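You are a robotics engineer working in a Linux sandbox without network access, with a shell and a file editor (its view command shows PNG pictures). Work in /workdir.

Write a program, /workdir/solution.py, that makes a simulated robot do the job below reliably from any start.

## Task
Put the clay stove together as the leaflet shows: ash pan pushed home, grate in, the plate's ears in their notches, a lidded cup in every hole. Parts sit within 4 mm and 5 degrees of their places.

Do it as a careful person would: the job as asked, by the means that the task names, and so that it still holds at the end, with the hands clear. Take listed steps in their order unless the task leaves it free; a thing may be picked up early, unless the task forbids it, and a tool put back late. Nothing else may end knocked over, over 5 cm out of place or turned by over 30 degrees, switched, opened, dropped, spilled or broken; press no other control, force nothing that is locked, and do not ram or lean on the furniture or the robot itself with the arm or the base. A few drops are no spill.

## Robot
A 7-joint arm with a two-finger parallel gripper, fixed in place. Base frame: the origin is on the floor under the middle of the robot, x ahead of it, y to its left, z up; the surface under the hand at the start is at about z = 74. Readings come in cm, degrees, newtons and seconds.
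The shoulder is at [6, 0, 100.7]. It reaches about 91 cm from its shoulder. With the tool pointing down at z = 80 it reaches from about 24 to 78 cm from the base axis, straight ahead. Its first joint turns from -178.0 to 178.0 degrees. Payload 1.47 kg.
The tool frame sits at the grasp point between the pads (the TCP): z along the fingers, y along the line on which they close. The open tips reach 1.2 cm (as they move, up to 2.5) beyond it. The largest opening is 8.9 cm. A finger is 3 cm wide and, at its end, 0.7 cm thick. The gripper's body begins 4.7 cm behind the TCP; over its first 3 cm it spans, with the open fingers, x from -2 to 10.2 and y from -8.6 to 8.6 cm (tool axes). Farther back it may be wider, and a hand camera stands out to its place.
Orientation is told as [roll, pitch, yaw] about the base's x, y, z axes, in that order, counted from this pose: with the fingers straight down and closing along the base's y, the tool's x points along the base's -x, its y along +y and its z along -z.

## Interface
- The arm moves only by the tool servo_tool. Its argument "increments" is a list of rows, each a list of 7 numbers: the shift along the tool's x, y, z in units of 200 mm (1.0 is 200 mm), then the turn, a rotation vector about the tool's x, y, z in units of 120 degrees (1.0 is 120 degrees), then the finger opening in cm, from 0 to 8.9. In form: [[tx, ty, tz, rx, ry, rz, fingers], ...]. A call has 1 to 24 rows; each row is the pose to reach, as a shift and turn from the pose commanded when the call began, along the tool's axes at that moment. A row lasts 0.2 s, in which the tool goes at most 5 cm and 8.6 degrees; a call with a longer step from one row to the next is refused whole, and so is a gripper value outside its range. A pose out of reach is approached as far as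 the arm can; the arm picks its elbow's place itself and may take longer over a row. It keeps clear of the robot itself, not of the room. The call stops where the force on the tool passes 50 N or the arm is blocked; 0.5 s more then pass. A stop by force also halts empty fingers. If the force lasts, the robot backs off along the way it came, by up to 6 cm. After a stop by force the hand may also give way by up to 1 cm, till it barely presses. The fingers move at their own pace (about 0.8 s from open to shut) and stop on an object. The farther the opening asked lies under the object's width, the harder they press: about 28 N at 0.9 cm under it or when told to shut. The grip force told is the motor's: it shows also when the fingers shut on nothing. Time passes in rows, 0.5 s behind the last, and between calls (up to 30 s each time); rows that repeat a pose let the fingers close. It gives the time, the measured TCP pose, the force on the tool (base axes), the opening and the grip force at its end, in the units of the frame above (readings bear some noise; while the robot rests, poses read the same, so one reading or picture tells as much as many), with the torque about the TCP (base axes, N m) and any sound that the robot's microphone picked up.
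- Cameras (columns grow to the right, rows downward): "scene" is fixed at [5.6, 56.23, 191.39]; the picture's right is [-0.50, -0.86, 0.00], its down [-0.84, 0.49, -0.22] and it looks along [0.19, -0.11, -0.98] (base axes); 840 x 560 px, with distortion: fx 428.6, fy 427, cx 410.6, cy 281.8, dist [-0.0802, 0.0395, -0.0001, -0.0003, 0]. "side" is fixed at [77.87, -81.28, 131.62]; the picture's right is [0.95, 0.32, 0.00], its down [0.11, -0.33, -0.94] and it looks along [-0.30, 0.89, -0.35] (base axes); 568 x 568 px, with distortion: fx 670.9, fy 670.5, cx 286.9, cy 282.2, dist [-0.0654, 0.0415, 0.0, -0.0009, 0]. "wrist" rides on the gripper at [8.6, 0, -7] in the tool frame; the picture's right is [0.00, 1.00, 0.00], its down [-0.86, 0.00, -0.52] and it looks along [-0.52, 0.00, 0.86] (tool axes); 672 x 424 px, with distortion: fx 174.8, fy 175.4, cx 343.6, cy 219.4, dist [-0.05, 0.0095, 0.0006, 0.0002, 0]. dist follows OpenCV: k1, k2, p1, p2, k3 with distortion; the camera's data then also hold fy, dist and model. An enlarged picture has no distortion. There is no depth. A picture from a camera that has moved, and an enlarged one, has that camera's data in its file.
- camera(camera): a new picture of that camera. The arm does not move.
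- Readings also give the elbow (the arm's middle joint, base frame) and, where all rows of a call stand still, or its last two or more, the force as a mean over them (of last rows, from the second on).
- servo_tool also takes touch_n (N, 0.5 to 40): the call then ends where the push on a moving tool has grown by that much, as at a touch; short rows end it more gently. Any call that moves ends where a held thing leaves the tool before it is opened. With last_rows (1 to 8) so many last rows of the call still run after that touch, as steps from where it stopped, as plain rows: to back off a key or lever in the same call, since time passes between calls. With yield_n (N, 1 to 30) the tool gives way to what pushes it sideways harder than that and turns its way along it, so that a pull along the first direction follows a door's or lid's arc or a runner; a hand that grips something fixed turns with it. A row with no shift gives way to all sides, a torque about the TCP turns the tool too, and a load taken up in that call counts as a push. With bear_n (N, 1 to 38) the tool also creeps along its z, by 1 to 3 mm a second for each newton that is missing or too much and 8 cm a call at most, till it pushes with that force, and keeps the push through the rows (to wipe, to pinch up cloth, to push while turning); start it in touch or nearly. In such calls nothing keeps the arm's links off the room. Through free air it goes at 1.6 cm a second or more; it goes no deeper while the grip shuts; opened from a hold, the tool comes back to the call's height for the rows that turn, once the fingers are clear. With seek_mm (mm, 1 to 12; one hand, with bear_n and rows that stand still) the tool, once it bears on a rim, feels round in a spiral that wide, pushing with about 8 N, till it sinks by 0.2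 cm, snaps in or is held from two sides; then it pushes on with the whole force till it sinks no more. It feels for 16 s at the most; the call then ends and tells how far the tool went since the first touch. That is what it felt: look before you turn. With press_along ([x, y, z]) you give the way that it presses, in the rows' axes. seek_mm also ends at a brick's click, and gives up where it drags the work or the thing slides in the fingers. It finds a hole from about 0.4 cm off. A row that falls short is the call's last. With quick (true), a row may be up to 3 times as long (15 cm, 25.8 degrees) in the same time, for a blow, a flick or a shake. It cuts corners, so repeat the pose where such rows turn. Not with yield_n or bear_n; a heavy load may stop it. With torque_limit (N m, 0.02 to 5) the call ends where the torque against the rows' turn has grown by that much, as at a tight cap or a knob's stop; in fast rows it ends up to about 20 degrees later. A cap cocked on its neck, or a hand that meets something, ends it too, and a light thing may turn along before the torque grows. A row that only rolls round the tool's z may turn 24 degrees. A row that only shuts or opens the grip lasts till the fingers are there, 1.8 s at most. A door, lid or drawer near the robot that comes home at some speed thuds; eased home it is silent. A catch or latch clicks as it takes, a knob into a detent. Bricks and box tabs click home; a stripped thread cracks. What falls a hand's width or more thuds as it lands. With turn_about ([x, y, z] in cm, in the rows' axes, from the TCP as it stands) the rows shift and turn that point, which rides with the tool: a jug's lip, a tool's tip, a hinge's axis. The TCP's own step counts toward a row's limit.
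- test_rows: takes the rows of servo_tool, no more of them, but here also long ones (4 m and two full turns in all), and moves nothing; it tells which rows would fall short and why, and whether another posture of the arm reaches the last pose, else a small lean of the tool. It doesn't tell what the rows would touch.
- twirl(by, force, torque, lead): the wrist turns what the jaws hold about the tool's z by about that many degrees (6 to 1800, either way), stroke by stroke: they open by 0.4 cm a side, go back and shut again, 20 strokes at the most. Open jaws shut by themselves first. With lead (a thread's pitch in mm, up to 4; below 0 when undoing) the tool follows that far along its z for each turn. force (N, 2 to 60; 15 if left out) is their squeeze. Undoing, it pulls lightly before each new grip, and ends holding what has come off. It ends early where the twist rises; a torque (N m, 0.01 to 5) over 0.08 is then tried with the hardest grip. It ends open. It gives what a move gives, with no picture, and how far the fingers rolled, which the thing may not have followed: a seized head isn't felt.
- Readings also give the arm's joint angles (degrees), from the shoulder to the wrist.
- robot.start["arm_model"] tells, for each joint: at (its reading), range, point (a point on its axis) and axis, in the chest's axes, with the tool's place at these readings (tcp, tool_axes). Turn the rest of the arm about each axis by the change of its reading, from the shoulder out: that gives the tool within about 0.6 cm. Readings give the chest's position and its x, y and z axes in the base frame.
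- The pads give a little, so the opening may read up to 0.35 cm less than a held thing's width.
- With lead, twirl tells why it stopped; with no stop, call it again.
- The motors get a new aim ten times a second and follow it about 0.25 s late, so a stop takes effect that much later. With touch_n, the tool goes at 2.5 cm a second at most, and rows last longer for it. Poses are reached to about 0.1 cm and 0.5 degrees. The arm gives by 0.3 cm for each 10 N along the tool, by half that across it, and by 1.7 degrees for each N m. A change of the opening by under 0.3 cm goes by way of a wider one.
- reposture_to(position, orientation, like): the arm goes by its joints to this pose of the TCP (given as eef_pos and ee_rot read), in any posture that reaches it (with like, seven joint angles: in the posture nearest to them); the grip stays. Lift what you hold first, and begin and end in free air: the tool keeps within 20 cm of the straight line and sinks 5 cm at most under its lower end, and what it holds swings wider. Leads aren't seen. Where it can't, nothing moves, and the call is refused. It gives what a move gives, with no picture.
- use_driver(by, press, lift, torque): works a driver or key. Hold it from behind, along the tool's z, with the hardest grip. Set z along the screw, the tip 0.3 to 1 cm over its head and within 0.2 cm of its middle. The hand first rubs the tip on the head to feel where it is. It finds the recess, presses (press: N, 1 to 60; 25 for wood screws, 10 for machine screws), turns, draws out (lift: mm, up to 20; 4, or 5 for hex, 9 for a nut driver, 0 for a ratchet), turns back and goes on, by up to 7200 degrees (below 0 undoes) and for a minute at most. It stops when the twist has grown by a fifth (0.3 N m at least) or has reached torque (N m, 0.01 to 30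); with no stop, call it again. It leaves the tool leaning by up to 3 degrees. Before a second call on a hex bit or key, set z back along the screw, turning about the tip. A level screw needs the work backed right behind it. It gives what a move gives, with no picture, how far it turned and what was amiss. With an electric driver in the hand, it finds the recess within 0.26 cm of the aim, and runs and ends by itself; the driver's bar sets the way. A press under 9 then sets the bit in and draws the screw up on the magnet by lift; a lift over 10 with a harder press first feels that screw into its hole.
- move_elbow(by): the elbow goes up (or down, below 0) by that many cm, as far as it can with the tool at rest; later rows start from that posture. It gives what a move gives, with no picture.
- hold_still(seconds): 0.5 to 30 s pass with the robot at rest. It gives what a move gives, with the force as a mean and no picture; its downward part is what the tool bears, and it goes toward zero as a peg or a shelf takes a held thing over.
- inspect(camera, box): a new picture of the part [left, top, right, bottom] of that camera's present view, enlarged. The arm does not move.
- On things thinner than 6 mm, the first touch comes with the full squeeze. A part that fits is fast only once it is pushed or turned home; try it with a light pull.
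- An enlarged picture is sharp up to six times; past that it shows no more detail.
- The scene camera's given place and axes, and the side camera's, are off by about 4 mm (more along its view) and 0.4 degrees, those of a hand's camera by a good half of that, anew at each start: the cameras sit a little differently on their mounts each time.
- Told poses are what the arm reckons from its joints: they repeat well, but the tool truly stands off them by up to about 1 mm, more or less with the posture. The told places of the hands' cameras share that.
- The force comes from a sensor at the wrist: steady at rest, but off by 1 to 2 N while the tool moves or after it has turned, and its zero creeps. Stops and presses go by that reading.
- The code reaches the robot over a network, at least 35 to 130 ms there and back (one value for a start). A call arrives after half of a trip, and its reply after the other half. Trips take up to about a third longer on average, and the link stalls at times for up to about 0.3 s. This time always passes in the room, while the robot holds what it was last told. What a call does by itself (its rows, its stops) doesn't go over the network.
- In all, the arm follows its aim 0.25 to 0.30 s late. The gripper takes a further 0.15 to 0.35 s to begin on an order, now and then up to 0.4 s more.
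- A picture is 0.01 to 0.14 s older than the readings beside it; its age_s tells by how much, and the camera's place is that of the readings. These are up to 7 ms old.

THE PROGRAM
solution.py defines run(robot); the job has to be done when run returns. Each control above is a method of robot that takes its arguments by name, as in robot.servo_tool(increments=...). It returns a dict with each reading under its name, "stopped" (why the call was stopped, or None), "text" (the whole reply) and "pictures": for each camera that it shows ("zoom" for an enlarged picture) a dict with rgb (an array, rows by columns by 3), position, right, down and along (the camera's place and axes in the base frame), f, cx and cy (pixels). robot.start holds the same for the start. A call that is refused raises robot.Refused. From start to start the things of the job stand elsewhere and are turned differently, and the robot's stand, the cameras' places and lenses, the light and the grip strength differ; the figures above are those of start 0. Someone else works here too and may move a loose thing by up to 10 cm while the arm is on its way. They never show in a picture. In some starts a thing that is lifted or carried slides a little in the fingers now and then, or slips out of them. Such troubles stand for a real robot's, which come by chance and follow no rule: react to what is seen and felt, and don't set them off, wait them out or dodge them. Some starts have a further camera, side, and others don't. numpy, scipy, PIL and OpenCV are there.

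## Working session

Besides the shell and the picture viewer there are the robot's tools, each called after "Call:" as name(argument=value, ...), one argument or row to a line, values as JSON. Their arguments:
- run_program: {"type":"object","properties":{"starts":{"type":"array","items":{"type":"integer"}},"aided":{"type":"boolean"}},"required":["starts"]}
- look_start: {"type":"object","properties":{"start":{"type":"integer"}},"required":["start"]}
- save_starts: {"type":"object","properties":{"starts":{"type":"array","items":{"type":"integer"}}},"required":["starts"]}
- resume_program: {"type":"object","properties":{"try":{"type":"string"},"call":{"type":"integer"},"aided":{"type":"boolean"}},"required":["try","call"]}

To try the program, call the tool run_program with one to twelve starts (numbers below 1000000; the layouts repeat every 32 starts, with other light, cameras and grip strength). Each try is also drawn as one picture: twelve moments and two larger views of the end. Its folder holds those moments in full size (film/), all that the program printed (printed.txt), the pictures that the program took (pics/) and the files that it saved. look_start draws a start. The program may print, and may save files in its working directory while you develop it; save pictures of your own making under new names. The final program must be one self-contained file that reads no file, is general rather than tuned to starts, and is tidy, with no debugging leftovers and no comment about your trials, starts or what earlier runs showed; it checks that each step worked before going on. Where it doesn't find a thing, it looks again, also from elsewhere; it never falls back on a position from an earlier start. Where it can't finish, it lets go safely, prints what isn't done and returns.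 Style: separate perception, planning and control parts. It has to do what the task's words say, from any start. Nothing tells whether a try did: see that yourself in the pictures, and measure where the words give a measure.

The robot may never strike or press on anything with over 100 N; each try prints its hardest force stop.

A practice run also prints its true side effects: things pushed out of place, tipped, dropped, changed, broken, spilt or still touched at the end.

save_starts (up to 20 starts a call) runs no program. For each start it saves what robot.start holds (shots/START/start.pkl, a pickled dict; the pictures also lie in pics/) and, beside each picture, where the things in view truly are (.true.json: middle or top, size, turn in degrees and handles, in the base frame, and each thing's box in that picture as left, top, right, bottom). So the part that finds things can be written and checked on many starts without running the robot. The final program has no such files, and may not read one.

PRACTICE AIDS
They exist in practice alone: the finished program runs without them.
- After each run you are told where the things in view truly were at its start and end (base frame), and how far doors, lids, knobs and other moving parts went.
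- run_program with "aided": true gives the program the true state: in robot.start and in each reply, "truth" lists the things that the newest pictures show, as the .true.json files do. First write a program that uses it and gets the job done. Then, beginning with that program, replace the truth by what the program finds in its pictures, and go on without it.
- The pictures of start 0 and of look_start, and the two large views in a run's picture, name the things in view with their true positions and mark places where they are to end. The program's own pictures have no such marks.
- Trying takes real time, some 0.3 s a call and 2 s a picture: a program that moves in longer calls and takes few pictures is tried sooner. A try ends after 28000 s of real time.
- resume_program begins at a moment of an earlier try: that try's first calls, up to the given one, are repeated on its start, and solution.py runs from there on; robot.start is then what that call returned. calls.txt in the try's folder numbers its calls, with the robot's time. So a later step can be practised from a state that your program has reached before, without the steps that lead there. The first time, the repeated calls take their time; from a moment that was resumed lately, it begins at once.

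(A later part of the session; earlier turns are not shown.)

```bash
cd /workdir && ls -la . src dev runs view | head -120 && cat src/a_model.py
```

```text
.:
total 44
drwxr-xr-x  9 agent agent 4096 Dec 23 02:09 .
drwxr-xr-x 22 root  root  4096 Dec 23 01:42 ..
drwxr-xr-x  2 agent agent 4096 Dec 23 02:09 dev
drwxr-xr-x  2 agent agent 4096 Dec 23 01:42 pics
drwxr-xr-x  5 agent agent 4096 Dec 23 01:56 runs
drwxr-xr-x 78 agent agent 4096 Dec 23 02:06 shots
-rw-r--r--  1 agent agent 6781 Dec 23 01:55 solution.py
drwxr-xr-x  2 agent agent 4096 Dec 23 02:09 src
drwxr-xr-x  3 agent agent 4096 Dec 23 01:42 start0
drwxr-xr-x  2 agent agent 4096 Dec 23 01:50 view

dev:
total 52
drwxr-xr-x 2 agent agent 4096 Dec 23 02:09 .
drwxr-xr-x 9 agent agent 4096 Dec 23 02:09 ..
-rw-r--r-- 1 agent agent 1470 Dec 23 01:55 P.pkl
-rw-r--r-- 1 agent agent 3773 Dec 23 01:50 base.py
-rw-r--r-- 1 agent agent 2086 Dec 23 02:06 col.py
-rw-r--r-- 1 agent agent 1324 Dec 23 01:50 layouts.py
-rw-r--r-- 1 agent agent 6884 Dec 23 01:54 meas.py
-rw-r--r-- 1 agent agent 1388 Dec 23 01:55 meas2.py
-rw-r--r-- 1 agent agent  602 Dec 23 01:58 meas3.py
-rw-r--r-- 1 agent agent  621 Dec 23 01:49 montage.py
-rw-r--r-- 1 agent agent  667 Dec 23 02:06 rectall.py
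-rw-r--r-- 1 agent agent 1747 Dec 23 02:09 t_survey.py

runs:
total 20
drwxr-xr-x 5 agent agent 4096 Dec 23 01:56 .
drwxr-xr-x 9 agent agent 4096 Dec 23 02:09 ..
drwxr-xr-x 4 agent agent 4096 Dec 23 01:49 003_start5
drwxr-xr-x 4 agent agent 4096 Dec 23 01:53 004_start20
drwxr-xr-x 4 agent agent 4096 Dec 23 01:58 005_start20

src:
total 44
drwxr-xr-x 2 agent agent  4096 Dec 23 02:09 .
drwxr-xr-x 9 agent agent  4096 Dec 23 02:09 ..
-rw-r--r-- 1 agent agent 12642 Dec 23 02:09 a_model.py
-rw-r--r-- 1 agent agent 16899 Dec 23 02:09 b_perception.py

view:
total 892
drwxr-xr-x 2 agent agent   4096 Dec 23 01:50 .
drwxr-xr-x 9 agent agent   4096 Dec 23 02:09 ..
-rw-r--r-- 1 agent agent  21291 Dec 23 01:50 l.png
-rw-r--r-- 1 agent agent 424171 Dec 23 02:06 m.jpg
-rw-r--r-- 1 agent agent 453050 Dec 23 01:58 s.jpg
"""Puts the clay stove together: ash pan, grate, mould plate, six cups, six lids.

Lengths are in cm and angles in degrees; poses are 4 x 4 matrices in the base frame.
The file has five parts: shapes, perception, planning, control and the job itself.
"""
from dataclasses import dataclass, field
from functools import lru_cache
from itertools import product

import cv2
import numpy as np
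from scipy import ndimage
from scipy.optimize import least_squares
from scipy.spatial.transform import Rotation

# ======================================================================================
# Shapes: poses, the hand and the parts
# ======================================================================================

TABLE_Z = 74.0
FINGERS_DOWN = np.diag([-1.0, 1.0, -1.0])
inverse = np.linalg.inv


class Setback(Exception):
    """A step did not work out and has to be taken up again."""


def frame(position=(0, 0, 0), turn=(0, 0, 0)):
    """The pose with this position and this rotation vector."""
    pose = np.eye(4)
    pose[:3, :3] = cv2.Rodrigues(np.radians(np.array(turn, float)))[0]
    pose[:3, 3] = position
    return pose


def upright(x, y, z, yaw=0.0):
    return frame((x, y, z), (0, 0, yaw))


def raised(pose, height):
    return frame((0, 0, height)) @ pose


def moved(pose, points):
    return np.asarray(points, float) @ pose[:3, :3].T + pose[:3, 3]


def unit(vectors):
    return vectors / np.linalg.norm(vectors, axis=-1, keepdims=True)


def bearing(vector):
    return np.degrees(np.arctan2(vector[1], vector[0]))


def wrapped(angle, period=360.0):
    return (angle + period / 2) % period - period / 2


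def yaw_of(pose):
    return bearing(pose[:2, 0])


def tilt_of(pose):
    return np.degrees(np.arccos(np.clip(pose[2, 2], -1, 1)))


def apart(pose, other):
    """The level distance between two poses."""
    return np.linalg.norm(pose[:2, 3] - other[:2, 3])


def ring(radius, z, count=16, centre=(0, 0), span=(0, 360)):
    angles = np.radians(span[0] + (span[1] - span[0]) * (np.arange(count) + 0.5) / count)
    return np.c_[centre[0] + radius * np.cos(angles), centre[1] + radius * np.sin(angles),
                 np.full(count, float(z))]


def lattice(xs, ys, zs):
    return np.stack(np.meshgrid(xs, ys, zs, indexing="ij"), -1).reshape(-1, 3).astype(float)


# ---- The hand ----

WIDEST = 8.9


def hand_pose(position, heading, lean=0.0, roll=0.0):
    """The tool with its camera toward `heading`; a lean above 0 lifts the camera's side."""
    pose = frame(position)
    pose[:3, :3] = Rotation.from_euler(
        "ZYX", [heading + 180, lean, roll], degrees=True).as_matrix() @ FINGERS_DOWN
    return pose


def hand_angles(pose):
    """The heading, lean and roll of a tool pose."""
    return Rotation.from_matrix(pose[:3, :3] @ FINGERS_DOWN).as_euler("ZYX", degrees=True) - [180, 0, 0]


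def tip_depth(opening):
    """How far the finger tips reach beyond the TCP: they swing on links 5.5 cm long."""
    return np.sqrt(5.5 ** 2 - (opening / 2 - 0.9) ** 2) - 3.0


def finger_boxes(opening):
    """The fingers and their links as (x, y, z) ranges in the tool frame."""
    pad, tip = opening / 2, tip_depth(opening)
    finger = [((-1.55, 1.55), (pad, pad + 0.75), (tip - 5.6, tip)),
              ((-0.9, 0.9), (pad + 0.7, pad + 1.4), (tip - 5.6, tip - 0.9)),
              ((-1.7, 1.7), (pad + 0.3, pad + 2.2), (-4.7, tip - 4.0)),
              ((-0.8, 0.8), (3.0, 5.4 + 0.36 * opening), (-8.5, tip - 6.0))]
    return finger + [(x, (-y[1], -y[0]), z) for x, y, z in finger]


PALM_BOX = ((-2.8, 2.8), (-5.3, 5.3), (-8.2, -4.6))
UPPER_HAND_BOXES = [((-3.8, 3.8), (-5.3, 5.3), (-24.0, -8.2)),
                    ((-5.9, -3.0), (-2.3, 2.3), (-12.4, -8.2)),
                    ((3.0, 8.0), (-0.6, 0.6), (-13.0, -8.5)),
                    ((7.3, 10.9), (-1.4, 1.4), (-10.0, -6.3))]


def box_points(box, spacing, margin=0.0):
    return lattice(*(np.linspace(low - margin, high + margin, int((high - low) / spacing) + 2)
                     for low, high in box))


@lru_cache
def hand_points(opening):
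    """Points that fill the hand, in the tool frame."""
    return np.vstack([box_points(box, 1.6) for box in finger_boxes(opening)]
                     + [box_points(box, 3.5) for box in [PALM_BOX] + UPPER_HAND_BOXES])


# ---- Edges that pictures show ----

# Two ways in which redness, yellowness and brightness may rise from outside an edge to inside.
CLAY_EDGE = ((1.0, 0.0, 0.0), (1.0, 0.0, 0.0))
LID_EDGE = ((0.8, 0.5, 0.0), (0.0, 0.5, 0.2))
IRON_EDGE = ((-0.5, -0.5, -0.1), (0.0, 0.0, -0.3))
STEEL_EDGE = ((-0.7, -0.7, 0.0), (-0.4, -0.4, 0.2))
LIT_EDGE = ((0.0, 0.0, 0.7), (0.0, 0.0, 0.7))

# An edge is part of the outline on the side near the camera, on the far side, or always.
NEAR, FAR, ALWAYS = 1, -1, 0
EDGE = np.dtype([("point", float, 3), ("tangent", float, 3), ("side", int), ("cue", float, (2, 3))])


def edge(points, side, cue):
    """An edge through these points; seen from above, the part lies to its left."""
    samples = np.zeros(len(points), EDGE)
    samples["point"], samples["side"], samples["cue"] = points, side, cue
    samples["tangent"] = unit(np.gradient(points, axis=0, edge_order=2))
    return samples


def wall(points, bottom, top, cue):
    """The two edges of an upright wall that stands on these points."""
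    return np.r_[edge(points + [0, 0, bottom], NEAR, cue), edge(points + [0, 0, top], FAR, cue)]


def line(start, end, z=0.0, count=12):
    return np.linspace((*start, z), (*end, z), count)


def twice(edges):
    """These edges and their copy half a turn round."""
    copy = edges.copy()
    copy["point"] *= [-1, -1, 1]
    copy["tangent"] *= [-1, -1, 1]
    return np.r_[edges, copy]


# ---- The parts; each has its origin under its middle ----

HIDDEN, WOOD, CLAY, BLACK, GREY = 0, 1, 2, 4, 8
ANY = WOOD | CLAY | BLACK | GREY


@dataclass(frozen=True)
class Grip:
    point: tuple      # the lowest point between the pads, in the part's frame
    width: float      # the part's width there
    opening: float    # the opening with which the fingers come and go


@dataclass(eq=False)
class Kind:
    name: str
    colours: list              # (points, the materials that a picture shows there)
    count: int = 1
    period: float = 0.0        # the turn after which it looks the same; 0 if it is round
    columns: list = field(default_factory=list)   # (x, y, radius, height): they enclose it
    edges: np.ndarray = None
    grip: Grip = None

    @property
    def radius(self):
        return max(np.hypot(x, y) + radius for x, y, radius, _ in self.columns)

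    @property
    def hull(self):
        return np.vstack([ring(radius, z, int(8 + 2 * radius), (x, y))
                          for x, y, radius, height in self.columns for z in (0, height)])


@dataclass(eq=False)
class Part:
    kind: Kind
    pose: np.ndarray
    seated: bool = False


# The stove's door faces along its -y; its notches lie on its x axis.
STOVE_RADIUS, STOVE_HEIGHT = 11.9, 10.6
SILL_Z, GRATE_Z, PLATE_Z = 0.4, 5.0, 9.75
CHAMBER_BACK = 4.2
RIM_EDGES = twice(np.r_[edge(ring(11.9, 10.42, 60, span=(16, 164)), ALWAYS, CLAY_EDGE),
                        edge(ring(11.85, PLATE_Z, 8, span=(-9, 9)), ALWAYS, CLAY_EDGE)])
CHAMBER_EDGES = np.r_[edge(line((-3.89, -2.5), (-3.89, 2.8), 3.38, 24), ALWAYS, CLAY_EDGE),
                      edge(line((-3.0, 4.19), (3.0, 4.19), 3.38, 24), ALWAYS, CLAY_EDGE),
                      edge(line((3.89, 2.8), (3.89, -2.5), 3.38, 24), ALWAYS, CLAY_EDGE)]
CHAMBER_COLOURS = [(np.r_[lattice([-3.5, 3.5], range(-3, 4), [3.4]), lattice(range(-3, 4), [3.8], [3.4])],
                    ANY - CLAY),
                   (lattice(np.linspace(-2, 2, 9), [-4.5, -4.8], [3.4]), ANY - CLAY),
                   (np.r_[lattice([-4.3, 4.3], range(-3, 4), [3.4]), lattice(range(-3, 4), [4.6], [3.4])],
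                    CLAY)]
STOVE = Kind("stove",
             colours=[(np.r_[ring(11.2, 10.4, 32), ring(8.0, 7.5)], CLAY),
                      (ring(12.7, 10.4, 32), ANY - CLAY), (ring(1.5, 3.4, 8), ANY - CLAY)],
             columns=[(0, 0, STOVE_RADIUS, STOVE_HEIGHT)], edges=np.r_[RIM_EDGES, CHAMBER_EDGES])

# The pan's tray lies toward its +y, its knob toward its -y.
PAN_NOSE, PAN_KNOB = 9.7, -8.7
PAN_KNOB_GRIP = Grip((0, PAN_KNOB - 0.5, 1.0), 1.9, 4.5)
PAN = Kind("ash pan", period=360,
           colours=[(lattice([0, -2, 2], [3.5, -0.5, 1.5, 5.5, 7.5], [1.0]), GREY),
                    (np.r_[lattice([-3, 3], range(-2, 10, 2), [1.2]),
                           lattice([-1.5, 0, 1.5], [-2, 9], [1.2])], GREY | BLACK),
                    (np.r_[lattice([-4.8, 4.8], range(-2, 10, 2), [1.2]),
                           lattice([-3, -2, 2, 3], [-4, 10.8], [1.2])], WOOD | CLAY),
                    (lattice([-0.3, 0.3], [-4.5, -5.5, -6.5], [0.3]), ANY - WOOD),
                    (ring(0.4, 2.0, 6, (0, PAN_KNOB)), CLAY)],
           columns=[(0, 0.2, 4.8, 2.0), (0, 6.8, 4.8, 2.0), (0, PAN_KNOB, 1.3, 3.2)],
           edges=np.r_[edge(line((3.7, -2.2), (3.7, 9.2), 1.9, 30), ALWAYS, STEEL_EDGE),
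                       edge(line((3.2, 9.7), (-3.2, 9.7), 1.9, 24), ALWAYS, STEEL_EDGE),
                       edge(line((-3.7, 9.2), (-3.7, -2.2), 1.9, 30), ALWAYS, STEEL_EDGE),
                       edge(line((-3.2, -2.8), (3.2, -2.8), 1.9, 24), ALWAYS, STEEL_EDGE),
                       edge(line((0.8, -7.0), (0.8, -3.5), 0.23), ALWAYS, STEEL_EDGE),
                       edge(line((-0.8, -3.5), (-0.8, -7.0), 0.23), ALWAYS, STEEL_EDGE),
                       edge(ring(0.92, 2.96, 24, (0, -8.78)), FAR, CLAY_EDGE)],
           grip=Grip((0, -0.9, 0.4), 7.4, WIDEST))

GRATE = Kind("grate",
             colours=[(np.r_[ring(2.2, 1.0, 8), ring(5.7, 0.7, 24)], BLACK),
                      (ring(7.2, 0.5, 24), ANY - BLACK)],
             columns=[(0, 0, 6.3, 1.0), (0, 0, 1.2, 3.4)],
             edges=wall(ring(6.3, 0, 90), 0.05, 0.97, IRON_EDGE), grip=Grip((0, 0, 1.45), 1.8, 4.5))

# The plate's ears lie on its x axis.
PLATE_THICKNESS = 1.12
HOLES = ring(6.8, 0, 6)[:, :2]
EAR_EDGES = twice(np.r_[wall(line((10.8, -2.5), (12.6, -2.5), count=8), 0, 1.1, IRON_EDGE),
                        wall(line((13.11, -2.0), (13.11, 2.0), count=10), 0, 1.1, IRON_EDGE),
                        wall(line((12.6, 2.5), (10.8, 2.5), count=8), 0, 1.1, IRON_EDGE)])
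PLATE = Kind("mould plate", period=180,
             colours=[(np.r_[ring(2.5, 1.1, 6), ring(9.8, 0.8, 18), ring(6.8, 1.1, 6, span=(30, 390))], BLACK),
                      (np.vstack([ring(1.2, 0.6, 4, hole) for hole in HOLES]), ANY - BLACK),
                      (lattice([-12.4, -11.4, 11.4, 12.4], [-1.8, 1.8], [0.8]), BLACK),
                      (np.r_[ring(11.5, 0.6, 10, span=(15, 165)), ring(11.5, 0.6, 10, span=(195, 345))],
                       ANY - BLACK)],
             columns=[(0, 0, 10.5, 1.1), (0, 0, 1.3, 4.4), (11, 0, 3.3, 1.1), (-11, 0, 3.3, 1.1)],
             edges=np.concatenate(
                 [twice(wall(ring(10.5, 0, 40, span=(18, 162)), 0, PLATE_THICKNESS, IRON_EDGE)), EAR_EDGES]
                 + [wall(ring(2.24, 0, 24, hole, (360, 0)), 0, PLATE_THICKNESS, IRON_EDGE) for hole in HOLES]),
             grip=Grip((0, 0, 1.7), 2.2, 5.0))

CUP_FOOT, CUP_HEIGHT = 1.0, 2.4
CUP = Kind("cup", count=6,
           colours=[(np.r_[ring(0.8, 1.7, 4), ring(2.2, 1.7)], CLAY), (ring(3.6, 1.7), ANY - CLAY)],
           columns=[(0, 0, 2.7, CUP_HEIGHT)],
           edges=np.r_[wall(ring(2.69, 0, 60), 1.08, 2.33, CLAY_EDGE),
                       edge(ring(2.32, 2.39, 48, span=(360, 0)), ALWAYS, LIT_EDGE)],
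           grip=Grip((0, 0, 1.3), 5.4, 6.8))

LID_FLANGE = 0.7
LID = Kind("lid", count=6,
           colours=[(np.r_[ring(1.3, 1.2, 6), ring(2.1, 0.9)], CLAY), (ring(3.4, 0.9), ANY - CLAY)],
           columns=[(0, 0, 2.65, 1.5), (0, 0, 1.0, 3.4)],
           edges=wall(ring(2.645, 0, 72), LID_FLANGE, 0.97, LID_EDGE), grip=Grip((0, 0, 1.9), 1.5, 3.4))


def on_leaflet(across, up):
    """Points of the leaflet's face, which leans back toward its +y."""
    return moved(frame(turn=(55, 0, 0)), lattice(across, up, [0]))


LEAFLET_CORNERS = on_leaflet([-21, 21], [0, 29.7])
LEAFLET = Kind("leaflet", period=360,
               colours=[(np.r_[on_leaflet([0, -20.2, -10.1, 10.1, 20.2], [1.5, 6, 11, 16, 21]),
                               on_leaflet([-15, -5, 5, 15], [0.7])], GREY),
                        (on_leaflet([-16.5, -13.5, -6.5, -3.5, 3.5, 6.5, 13.5, 16.5], [5, 17]), ANY - GREY),
                        (lattice(range(-20, 21, 5), [-1.0], [0]), WOOD),
                        (on_leaflet([-22.3, 22.3], [1, 4, 7]), WOOD)])

LOOSE_KINDS = (PAN, GRATE, PLATE, CUP, LID)
```

```bash
cd /workdir && cat src/b_perception.py
```

```text
# ======================================================================================
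# Perception
# ======================================================================================


class Lens:
    """A camera's place and optics; `fix` corrects the place that the robot tells."""

    def __init__(self, picture, fix):
        self.told = frame(picture["position"])
        self.told[:3, :3] = np.stack([picture[axis] for axis in ("right", "down", "along")], 1)
        self.pose = self.told @ fix
        self.focal = np.array([picture["f"], picture.get("fy", picture["f"])])
        self.centre = np.array([picture["cx"], picture["cy"]])
        self.distortion = picture.get("dist", np.zeros(5))
        self.size = np.array(picture["rgb"].shape[1::-1])

    def pixels(self, points):
        """Where points given in the camera's own frame lie in the picture."""
        k1, k2, p1, p2, k3 = self.distortion
        depth = np.maximum(points[..., 2], 0.01)
        x, y = points[..., 0] / depth, points[..., 1] / depth
        r2 = x * x + y * y
        gain = 1 + r2 * (k1 + r2 * (k2 + r2 * k3))
        bent = np.stack([x * gain + 2 * p1 * x * y + p2 * (r2 + 2 * x * x),
                         y * gain + p1 * (r2 + 2 * y * y) + 2 * p2 * x * y], -1)
        bent /= np.maximum(1, np.abs(bent).max(-1, keepdims=True) / 10)
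        return bent * self.focal + self.centre

    def project(self, points):
        return self.pixels(moved(inverse(self.pose), points))


class View(Lens):
    """A picture, as the redness, yellowness and brightness of its pixels."""

    def __init__(self, picture, fix):
        super().__init__(picture, fix)
        smooth = cv2.GaussianBlur(np.asarray(picture["rgb"], np.float32), (0, 0), 0.8)
        red, green, blue = cv2.split(np.log(smooth + 8))
        self.colour = cv2.merge([red - green, green - blue, green])
        self.clear = np.ones(green.shape, np.uint8)
        self.tool = None
        self._materials = None

    def hide(self, points):
        """Leaves out what lies behind the convex body that these points span."""
        cv2.fillConvexPoly(self.clear, cv2.convexHull(self.project(points).round().astype(np.int32)), 0)

    def read(self, image, pixels):
        """An image's values at these pixels; 0 outside it."""
        index = pixels.round().astype(int)
        inside = ((index >= 0) & (index < self.size)).all(-1)
        index[~inside] = 0
        values = image[index[..., 1], index[..., 0]]
        values[~inside] = 0
        return values

    def materials(self, points):
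        """The material that shows at each point, judged against the colour of the table's wood."""
        if self._materials is None:
            red, yellow, _ = cv2.split(self.colour)
            woody = (red > 0.04) & (red < 0.34) & (yellow > 0.18) & (yellow > red - 0.04) & (self.clear > 0)
            wood = np.median(self.colour[woody] if woody.any() else self.colour.reshape(-1, 3), axis=0)
            red, yellow, bright = cv2.split(self.colour - wood)
            self._materials = np.select(
                [red > 0.13, (bright < -0.5) & (yellow < -0.1), red + yellow < -0.27],
                [CLAY, BLACK, GREY], WOOD).astype(np.uint8)
        return self.read(self._materials * self.clear, self.project(points))


# ---- Finding things by their colours ----


def colour_match(view, colours, places):
    """How well a view agrees with a thing at each place (x, y, z, yaw), from 0 to 1."""
    yaws = np.radians(places[:, 3:])
    cos, sin = np.cos(yaws), np.sin(yaws)
    total = np.zeros(len(places))
    for points, wanted in colours:
        x, y, z = points.T
        seen = view.materials(places[:, None, :3]
                              + np.stack([cos * x - sin * y, sin * x + cos * y, z + 0 * cos], -1))
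        total += ((seen & wanted) > 0).sum(1) / np.maximum((seen > 0).sum(1), 0.6 * len(points))
    return total / len(colours)


def best_place(view, kind, place, step):
    """Refines a place: the middle of the places around it that match best."""
    for scale in (1.0, 0.4):
        shifts = np.linspace(-step, step, 7) * scale
        turns = np.linspace(-9, 9, 7) * scale if kind.period else [0]
        places = place + np.insert(lattice(shifts, shifts, turns), 2, 0, axis=1)
        scores = colour_match(view, kind.colours, places)
        place = places[scores > scores.max() - 0.01].mean(0)
    return place, scores.max()


def spot(view, kind, centre, reach, z=TABLE_Z, least=0.84):
    """The poses, best first, at which a view shows things of a kind within reach of a point."""
    step = 0.8 if kind.count > 1 else 1.5
    shifts = np.arange(-reach, reach + step, step)
    points = lattice(centre[0] + shifts, centre[1] + shifts, [z])
    sight = view.pose[:3, 3] - points
    points = points[(sight[:, 2] > 0.52 * np.linalg.norm(sight, axis=1))]
    nearest, wanted = min(((point, wanted) for group, wanted in kind.colours for point in group),
                          key=lambda sample: np.hypot(*sample[0][:2]))
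    around = view.materials(points[:, None] + ring(np.hypot(*nearest[:2]), nearest[2], 6))
    points = points[(around & wanted).any(1)]
    if kind is LEAFLET:
        points = points[(view.materials(points[:, None] + ring(1.5, 0, 6)) == WOOD).any(1)]
    if not len(points):
        return []
    batches = [np.c_[points, np.full(len(points), yaw)] for yaw in np.arange(0, kind.period or 1, 10)]
    places = np.vstack(batches)
    scores = np.concatenate([colour_match(view, kind.colours, batch) for batch in batches])
    found = []
    for _ in range(3 * kind.count + 3):
        if scores.max() < least - 0.2:
            break
        seed = places[scores.argmax()]
        scores[np.linalg.norm(places[:, :2] - seed[:2], axis=1) < 3.5] = 0
        found.append(best_place(view, kind, seed, step))
    poses = []
    for place, score in sorted(found, key=lambda find: -find[1]):
        if score >= least and all(apart(upright(*place), pose) > 4 for pose in poses):
            poses.append(upright(*place))
    if kind in (CUP, LID):
        poses = [pose for pose in poses if is_lid_coloured(view, pose) == (kind is LID)]
    return poses[:kind.count]


def is_lid_coloured(view, pose):
    """Lids are of a paler and yellower clay than cups."""
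    inside, outside = (np.median(view.read(view.colour, view.project(moved(pose, points))), axis=0)
                       for points in (ring(1.5, 1.5, 24), ring(3.9, 1.0, 24)))
    return (inside - outside) @ [0, 1, 0.4] > -0.16


def wood_around(view, pose):
    """Points of the bare wooden surface on which a thing stands."""
    shifts = np.arange(-110.0, 111.0)
    points = lattice(pose[0, 3] + shifts, pose[1, 3] + shifts, [TABLE_Z])
    wood = (view.materials(points) == WOOD).reshape(len(shifts), -1)
    patches = ndimage.label(ndimage.binary_opening(wood, np.ones((3, 3))))[0].ravel()
    near = patches[(patches > 0) & (np.linalg.norm(points - pose[:3, 3], axis=1) < 24)]
    return points[np.isin(patches, near)]


# ---- Measuring poses by their edges ----


def find_edges(view, edges, pose, reach):
    """Seeks the edges of a part at `pose`, in the camera's frame, up to `reach` to either side.

    Gives the points whose edge was found, the normals of the planes through the camera in which
    these edges lie, and the number of points that ought to be in sight.
    """
    points, tangents = moved(pose, edges["point"]), edges["tangent"] @ pose[:3, :3].T
    outward = np.cross(tangents, pose[:3, 2])
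    facing = -(outward * unit(points)).sum(1)
    across = unit(np.cross(tangents, points))
    across *= np.sign((across * outward).sum(1))[:, None]
    ends = points[:, None] + across[:, None] * np.array([-0.1, 0, 0.1])[:, None]
    shown = (((edges["side"] == ALWAYS) | (edges["side"] * facing > 0.03))
             & view.read(view.clear, view.pixels(ends)).all(1))
    if not shown.any():
        return np.zeros((0, 3)), np.zeros((0, 3)), 0
    edges, points, tangents, across = edges[shown], points[shown], tangents[shown], across[shown]

    step = np.maximum(reach / 12, 0.7 * points[:, 2] / view.focal[0])
    offsets = step[:, None] * np.arange(-16, 17)
    colour, clear = 0, True
    for along in (-0.08, -0.04, 0, 0.04, 0.08):
        pixels = view.pixels((points + along * tangents)[:, None] + offsets[..., None] * across[:, None])
        colour = colour + cv2.remap(view.colour, pixels.astype(np.float32), None, cv2.INTER_LINEAR) / 5
        clear = clear & (view.read(view.clear, pixels) > 0)
    fall = ndimage.correlate1d(colour, [0.25, 0.4, 0.35, 0, -0.35, -0.4, -0.25], axis=1)
    strength = np.einsum("nsc,nkc->nsk", fall, edges["cue"]).max(2)
    is_peak = ((strength >= ndimage.maximum_filter1d(strength, 3, axis=1)) & (strength > 0.06)
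               & ndimage.minimum_filter1d(clear, 7, axis=1) & (np.abs(offsets) <= reach + step[:, None] / 2))
    merit = np.where(is_peak, strength / (1 + 0.5 * (offsets / reach) ** 2), 0)
    rows = np.flatnonzero(is_peak.any(1))
    peak = merit[rows].argmax(1)
    before, top, after = (strength[rows, peak + k] for k in (-1, 0, 1))
    offset = offsets[rows, peak] + step[rows] * 0.5 * (before - after) / (before - 2 * top + after - 1e-9)
    seen = points[rows] + offset[:, None] * across[rows]
    return edges["point"][rows], unit(np.cross(seen, tangents[rows])), len(edges)


def fit_edges(views, edges, poses_for, spread, reach):
    """Finds the numbers for which the edges, at `poses_for(numbers)`, agree best with the views.

    `poses_for` gives a pose in each camera's frame; `spread` is the likely size of each number.
    Gives the numbers and the share of the edge points in sight that agree with them.
    """
    spread = np.array(spread, float)
    scaled = np.zeros(len(spread))

    def misses(values):
        return np.concatenate([(moved(pose, points) * normals).sum(1)
                               for pose, (points, normals, _) in zip(poses_for(values * spread), found)])

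    def residuals(values):
        miss = misses(values)
        return np.r_[miss / np.sqrt(1 + (3 * miss / reach) ** 2) / 0.06, values]

    for reach in np.geomspace(reach, 0.12, 4):
        found = [find_edges(view, edges, pose, reach) for view, pose in zip(views, poses_for(scaled * spread))]
        scaled = least_squares(residuals, scaled, method="lm", xtol=1e-4, ftol=1e-4).x
    in_sight = max(sum(count for _, _, count in found), 20)
    return scaled * spread, (np.abs(misses(scaled)) < 0.07).sum() / in_sight


STANDING = (1.0, 1.0, 0.01, 0.05, 0.05, 5.0)
UNSETTLED = (0.5, 0.5, 0.3, 4.0, 4.0, 3.0)


def measure(view, edges, guess, spread=STANDING, reach=0.5, pivot=None):
    """The pose of a part near `guess`, and the share of its edges that bear it out.

    `spread` is the likely shift and turn in the axes of `pivot`, or else of the part.
    """
    pivot = guess if pivot is None else pivot
    before, after = inverse(view.pose) @ pivot, inverse(pivot) @ guess
    change, share = fit_edges([view], edges, lambda v: [before @ frame(v[:3], v[3:]) @ after], spread, reach)
    return pivot @ frame(change[:3], change[3:]) @ after, share


def measure_empty_stove(view, guess):
    """The stove's pose in a view from above; its dark ash chamber tells where the door is."""
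    centre = measure(view, RIM_EDGES, guess, reach=1.0)[0][:3, 3]
    places = np.array([[*centre, yaw] for yaw in range(0, 360, 2)])
    scores = ndimage.uniform_filter1d(colour_match(view, CHAMBER_COLOURS, places), 9, mode="wrap")
    return measure(view, STOVE.edges, upright(*places[scores.argmax()]))


def calibrate(views, stove):
    """From several wrist views of the stove: the camera's correction, the stove's pose, the agreement."""
    def poses_for(v):
        return [inverse(view.told @ frame(v[:3], v[3:6])) @ stove @ upright(v[6], v[7], 0, v[8])
                for view in views]

    v, share = fit_edges(views, STOVE.edges, poses_for, [0.15, 0.15, 0.25, 0.25, 0.25, 0.25, 1, 1, 3], 0.7)
    return frame(v[:3], v[3:6]), stove @ upright(v[6], v[7], 0, v[8]), share


def measure_held(view, kind, hold):
    """The pose of a held part in the tool's frame; between the pads it can slide and swing."""
    pads = view.tool @ frame((0, 0, tip_depth(kind.grip.width) - 0.7))
    spread = (0.3, 0.05, 0.3, 0.5, 4.0, 0.5 if kind is PAN else 3.0)
    pose, share = measure(view, kind.edges, view.tool @ hold, spread, 0.5, pads)
    return inverse(view.tool) @ pose, share


class Eyes:
    """Takes pictures with the scene camera and the wrist camera."""

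    def __init__(self, robot, arm):
        self.robot, self.arm = robot, arm
        self.scene_fix, self.wrist_fix = np.eye(4), np.eye(4)
        self.wrist_lens = Lens(self._picture("wrist"), self.wrist_fix)
        self.mount = inverse(arm.pose) @ self.wrist_lens.told

    def _picture(self, camera):
        return self.robot.camera(camera=camera)["pictures"][camera]

    def _without_hand(self, picture):
        view = View(picture, self.wrist_fix)
        view.tool = view.told @ inverse(self.mount)
        for box in finger_boxes(self.arm.opening) + [PALM_BOX]:
            view.hide(moved(view.tool, box_points(box, 3.0, margin=0.08)))
        return view

    def scene(self):
        return View(self._picture("scene"), self.scene_fix)

    def wrist(self):
        return self._without_hand(self._picture("wrist"))

    def close_up(self, points):
        """An enlarged wrist picture that takes in these points."""
        lens = self.wrist_lens
        pixels = lens.pixels(moved(inverse(self.arm.pose @ self.mount), points))
        low = np.clip(pixels.min(0) - 12, 0, lens.size - 60)
        high = np.clip(pixels.max(0) + 12, low + 59, lens.size - 1)
        reply = self.robot.inspect(camera="wrist", box=[int(v) for v in (*low, *high)])
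        return self._without_hand(reply["pictures"]["zoom"])


class World:
    """What is known of the table and of the things on it."""

    def __init__(self, centre):
        self.centre = centre
        self.stove = None
        self.leaflet = None
        self.table = np.zeros((0, 2), np.float32)
        self.parts = []

    def of(self, kind, seated=None):
        return [part for part in self.parts if part.kind is kind and seated in (None, part.seated)]

    def lacks(self, kinds):
        return (self.stove is None or self.leaflet is None
                or any(len(self.of(kind)) < kind.count for kind in kinds))

    def inside_table(self, points):
        """How far each point lies from the table's nearest edge; below 0 beyond it."""
        sides = unit(np.roll(self.table, -1, axis=0) - self.table)
        offsets = points[..., None, :2] - self.table
        return (sides[:, 0] * offsets[..., 1] - sides[:, 1] * offsets[..., 0]).min(-1)

    def survey(self, view):
        """Takes in a wide view: the stove, the leaflet, the table and the loose parts."""
        if self.stove is None:
            self.stove = next(iter(spot(view, STOVE, self.centre, 95)), None)
        if self.stove is None:
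            return
        if self.leaflet is None:
            self.leaflet = next(iter(spot(view, LEAFLET, self.stove[:2, 3], 60, least=0.72)), None)
        outline = np.r_[self.table, wood_around(view, self.stove)[:, :2]].astype(np.float32)
        if len(outline) > 2:
            self.table = cv2.convexHull(outline)[:, 0]
            self.notice(view, self.stove[:2, 3], 85)

    def notice(self, view, centre, reach):
        """Brings the loose parts within reach of a point up to date."""
        view.hide(moved(self.stove, np.r_[ring(12.3, STOVE_HEIGHT, 32), ring(9.2, 0, 32)]))
        if self.leaflet is not None:
            view.hide(moved(self.leaflet, on_leaflet(np.linspace(-21, 21, 9), np.linspace(0, 29.7, 7))))
        for part in [part for part in self.parts if not part.seated]:
            if (view.materials(moved(part.pose, part.kind.colours[0][0])) == WOOD).mean() > 0.6:
                self.parts.remove(part)
        for kind in LOOSE_KINDS:
            if len(self.of(kind, seated=True)) < kind.count:
                for pose in spot(view, kind, centre, reach):
                    if self.inside_table(pose[:3, 3]) > -1:
                        self._enter(kind, pose)

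    def _enter(self, kind, pose):
        known = [part for part in self.of(kind, seated=False) if kind.count == 1 or apart(part.pose, pose) < 3.5]
        if known:
            known[0].pose = pose
        else:
            self.parts = [part for part in self.parts if part.seated or apart(part.pose, pose) > 3.5]
            self.parts.append(Part(kind, pose))

    def shift(self, offset):
        """Moves all that is known by a level offset."""
        self.table = (self.table + offset[:2]).astype(np.float32)
        for pose in [self.stove, self.leaflet] + [part.pose for part in self.parts]:
            if pose is not None:
                pose[:2, 3] += offset[:2]
```

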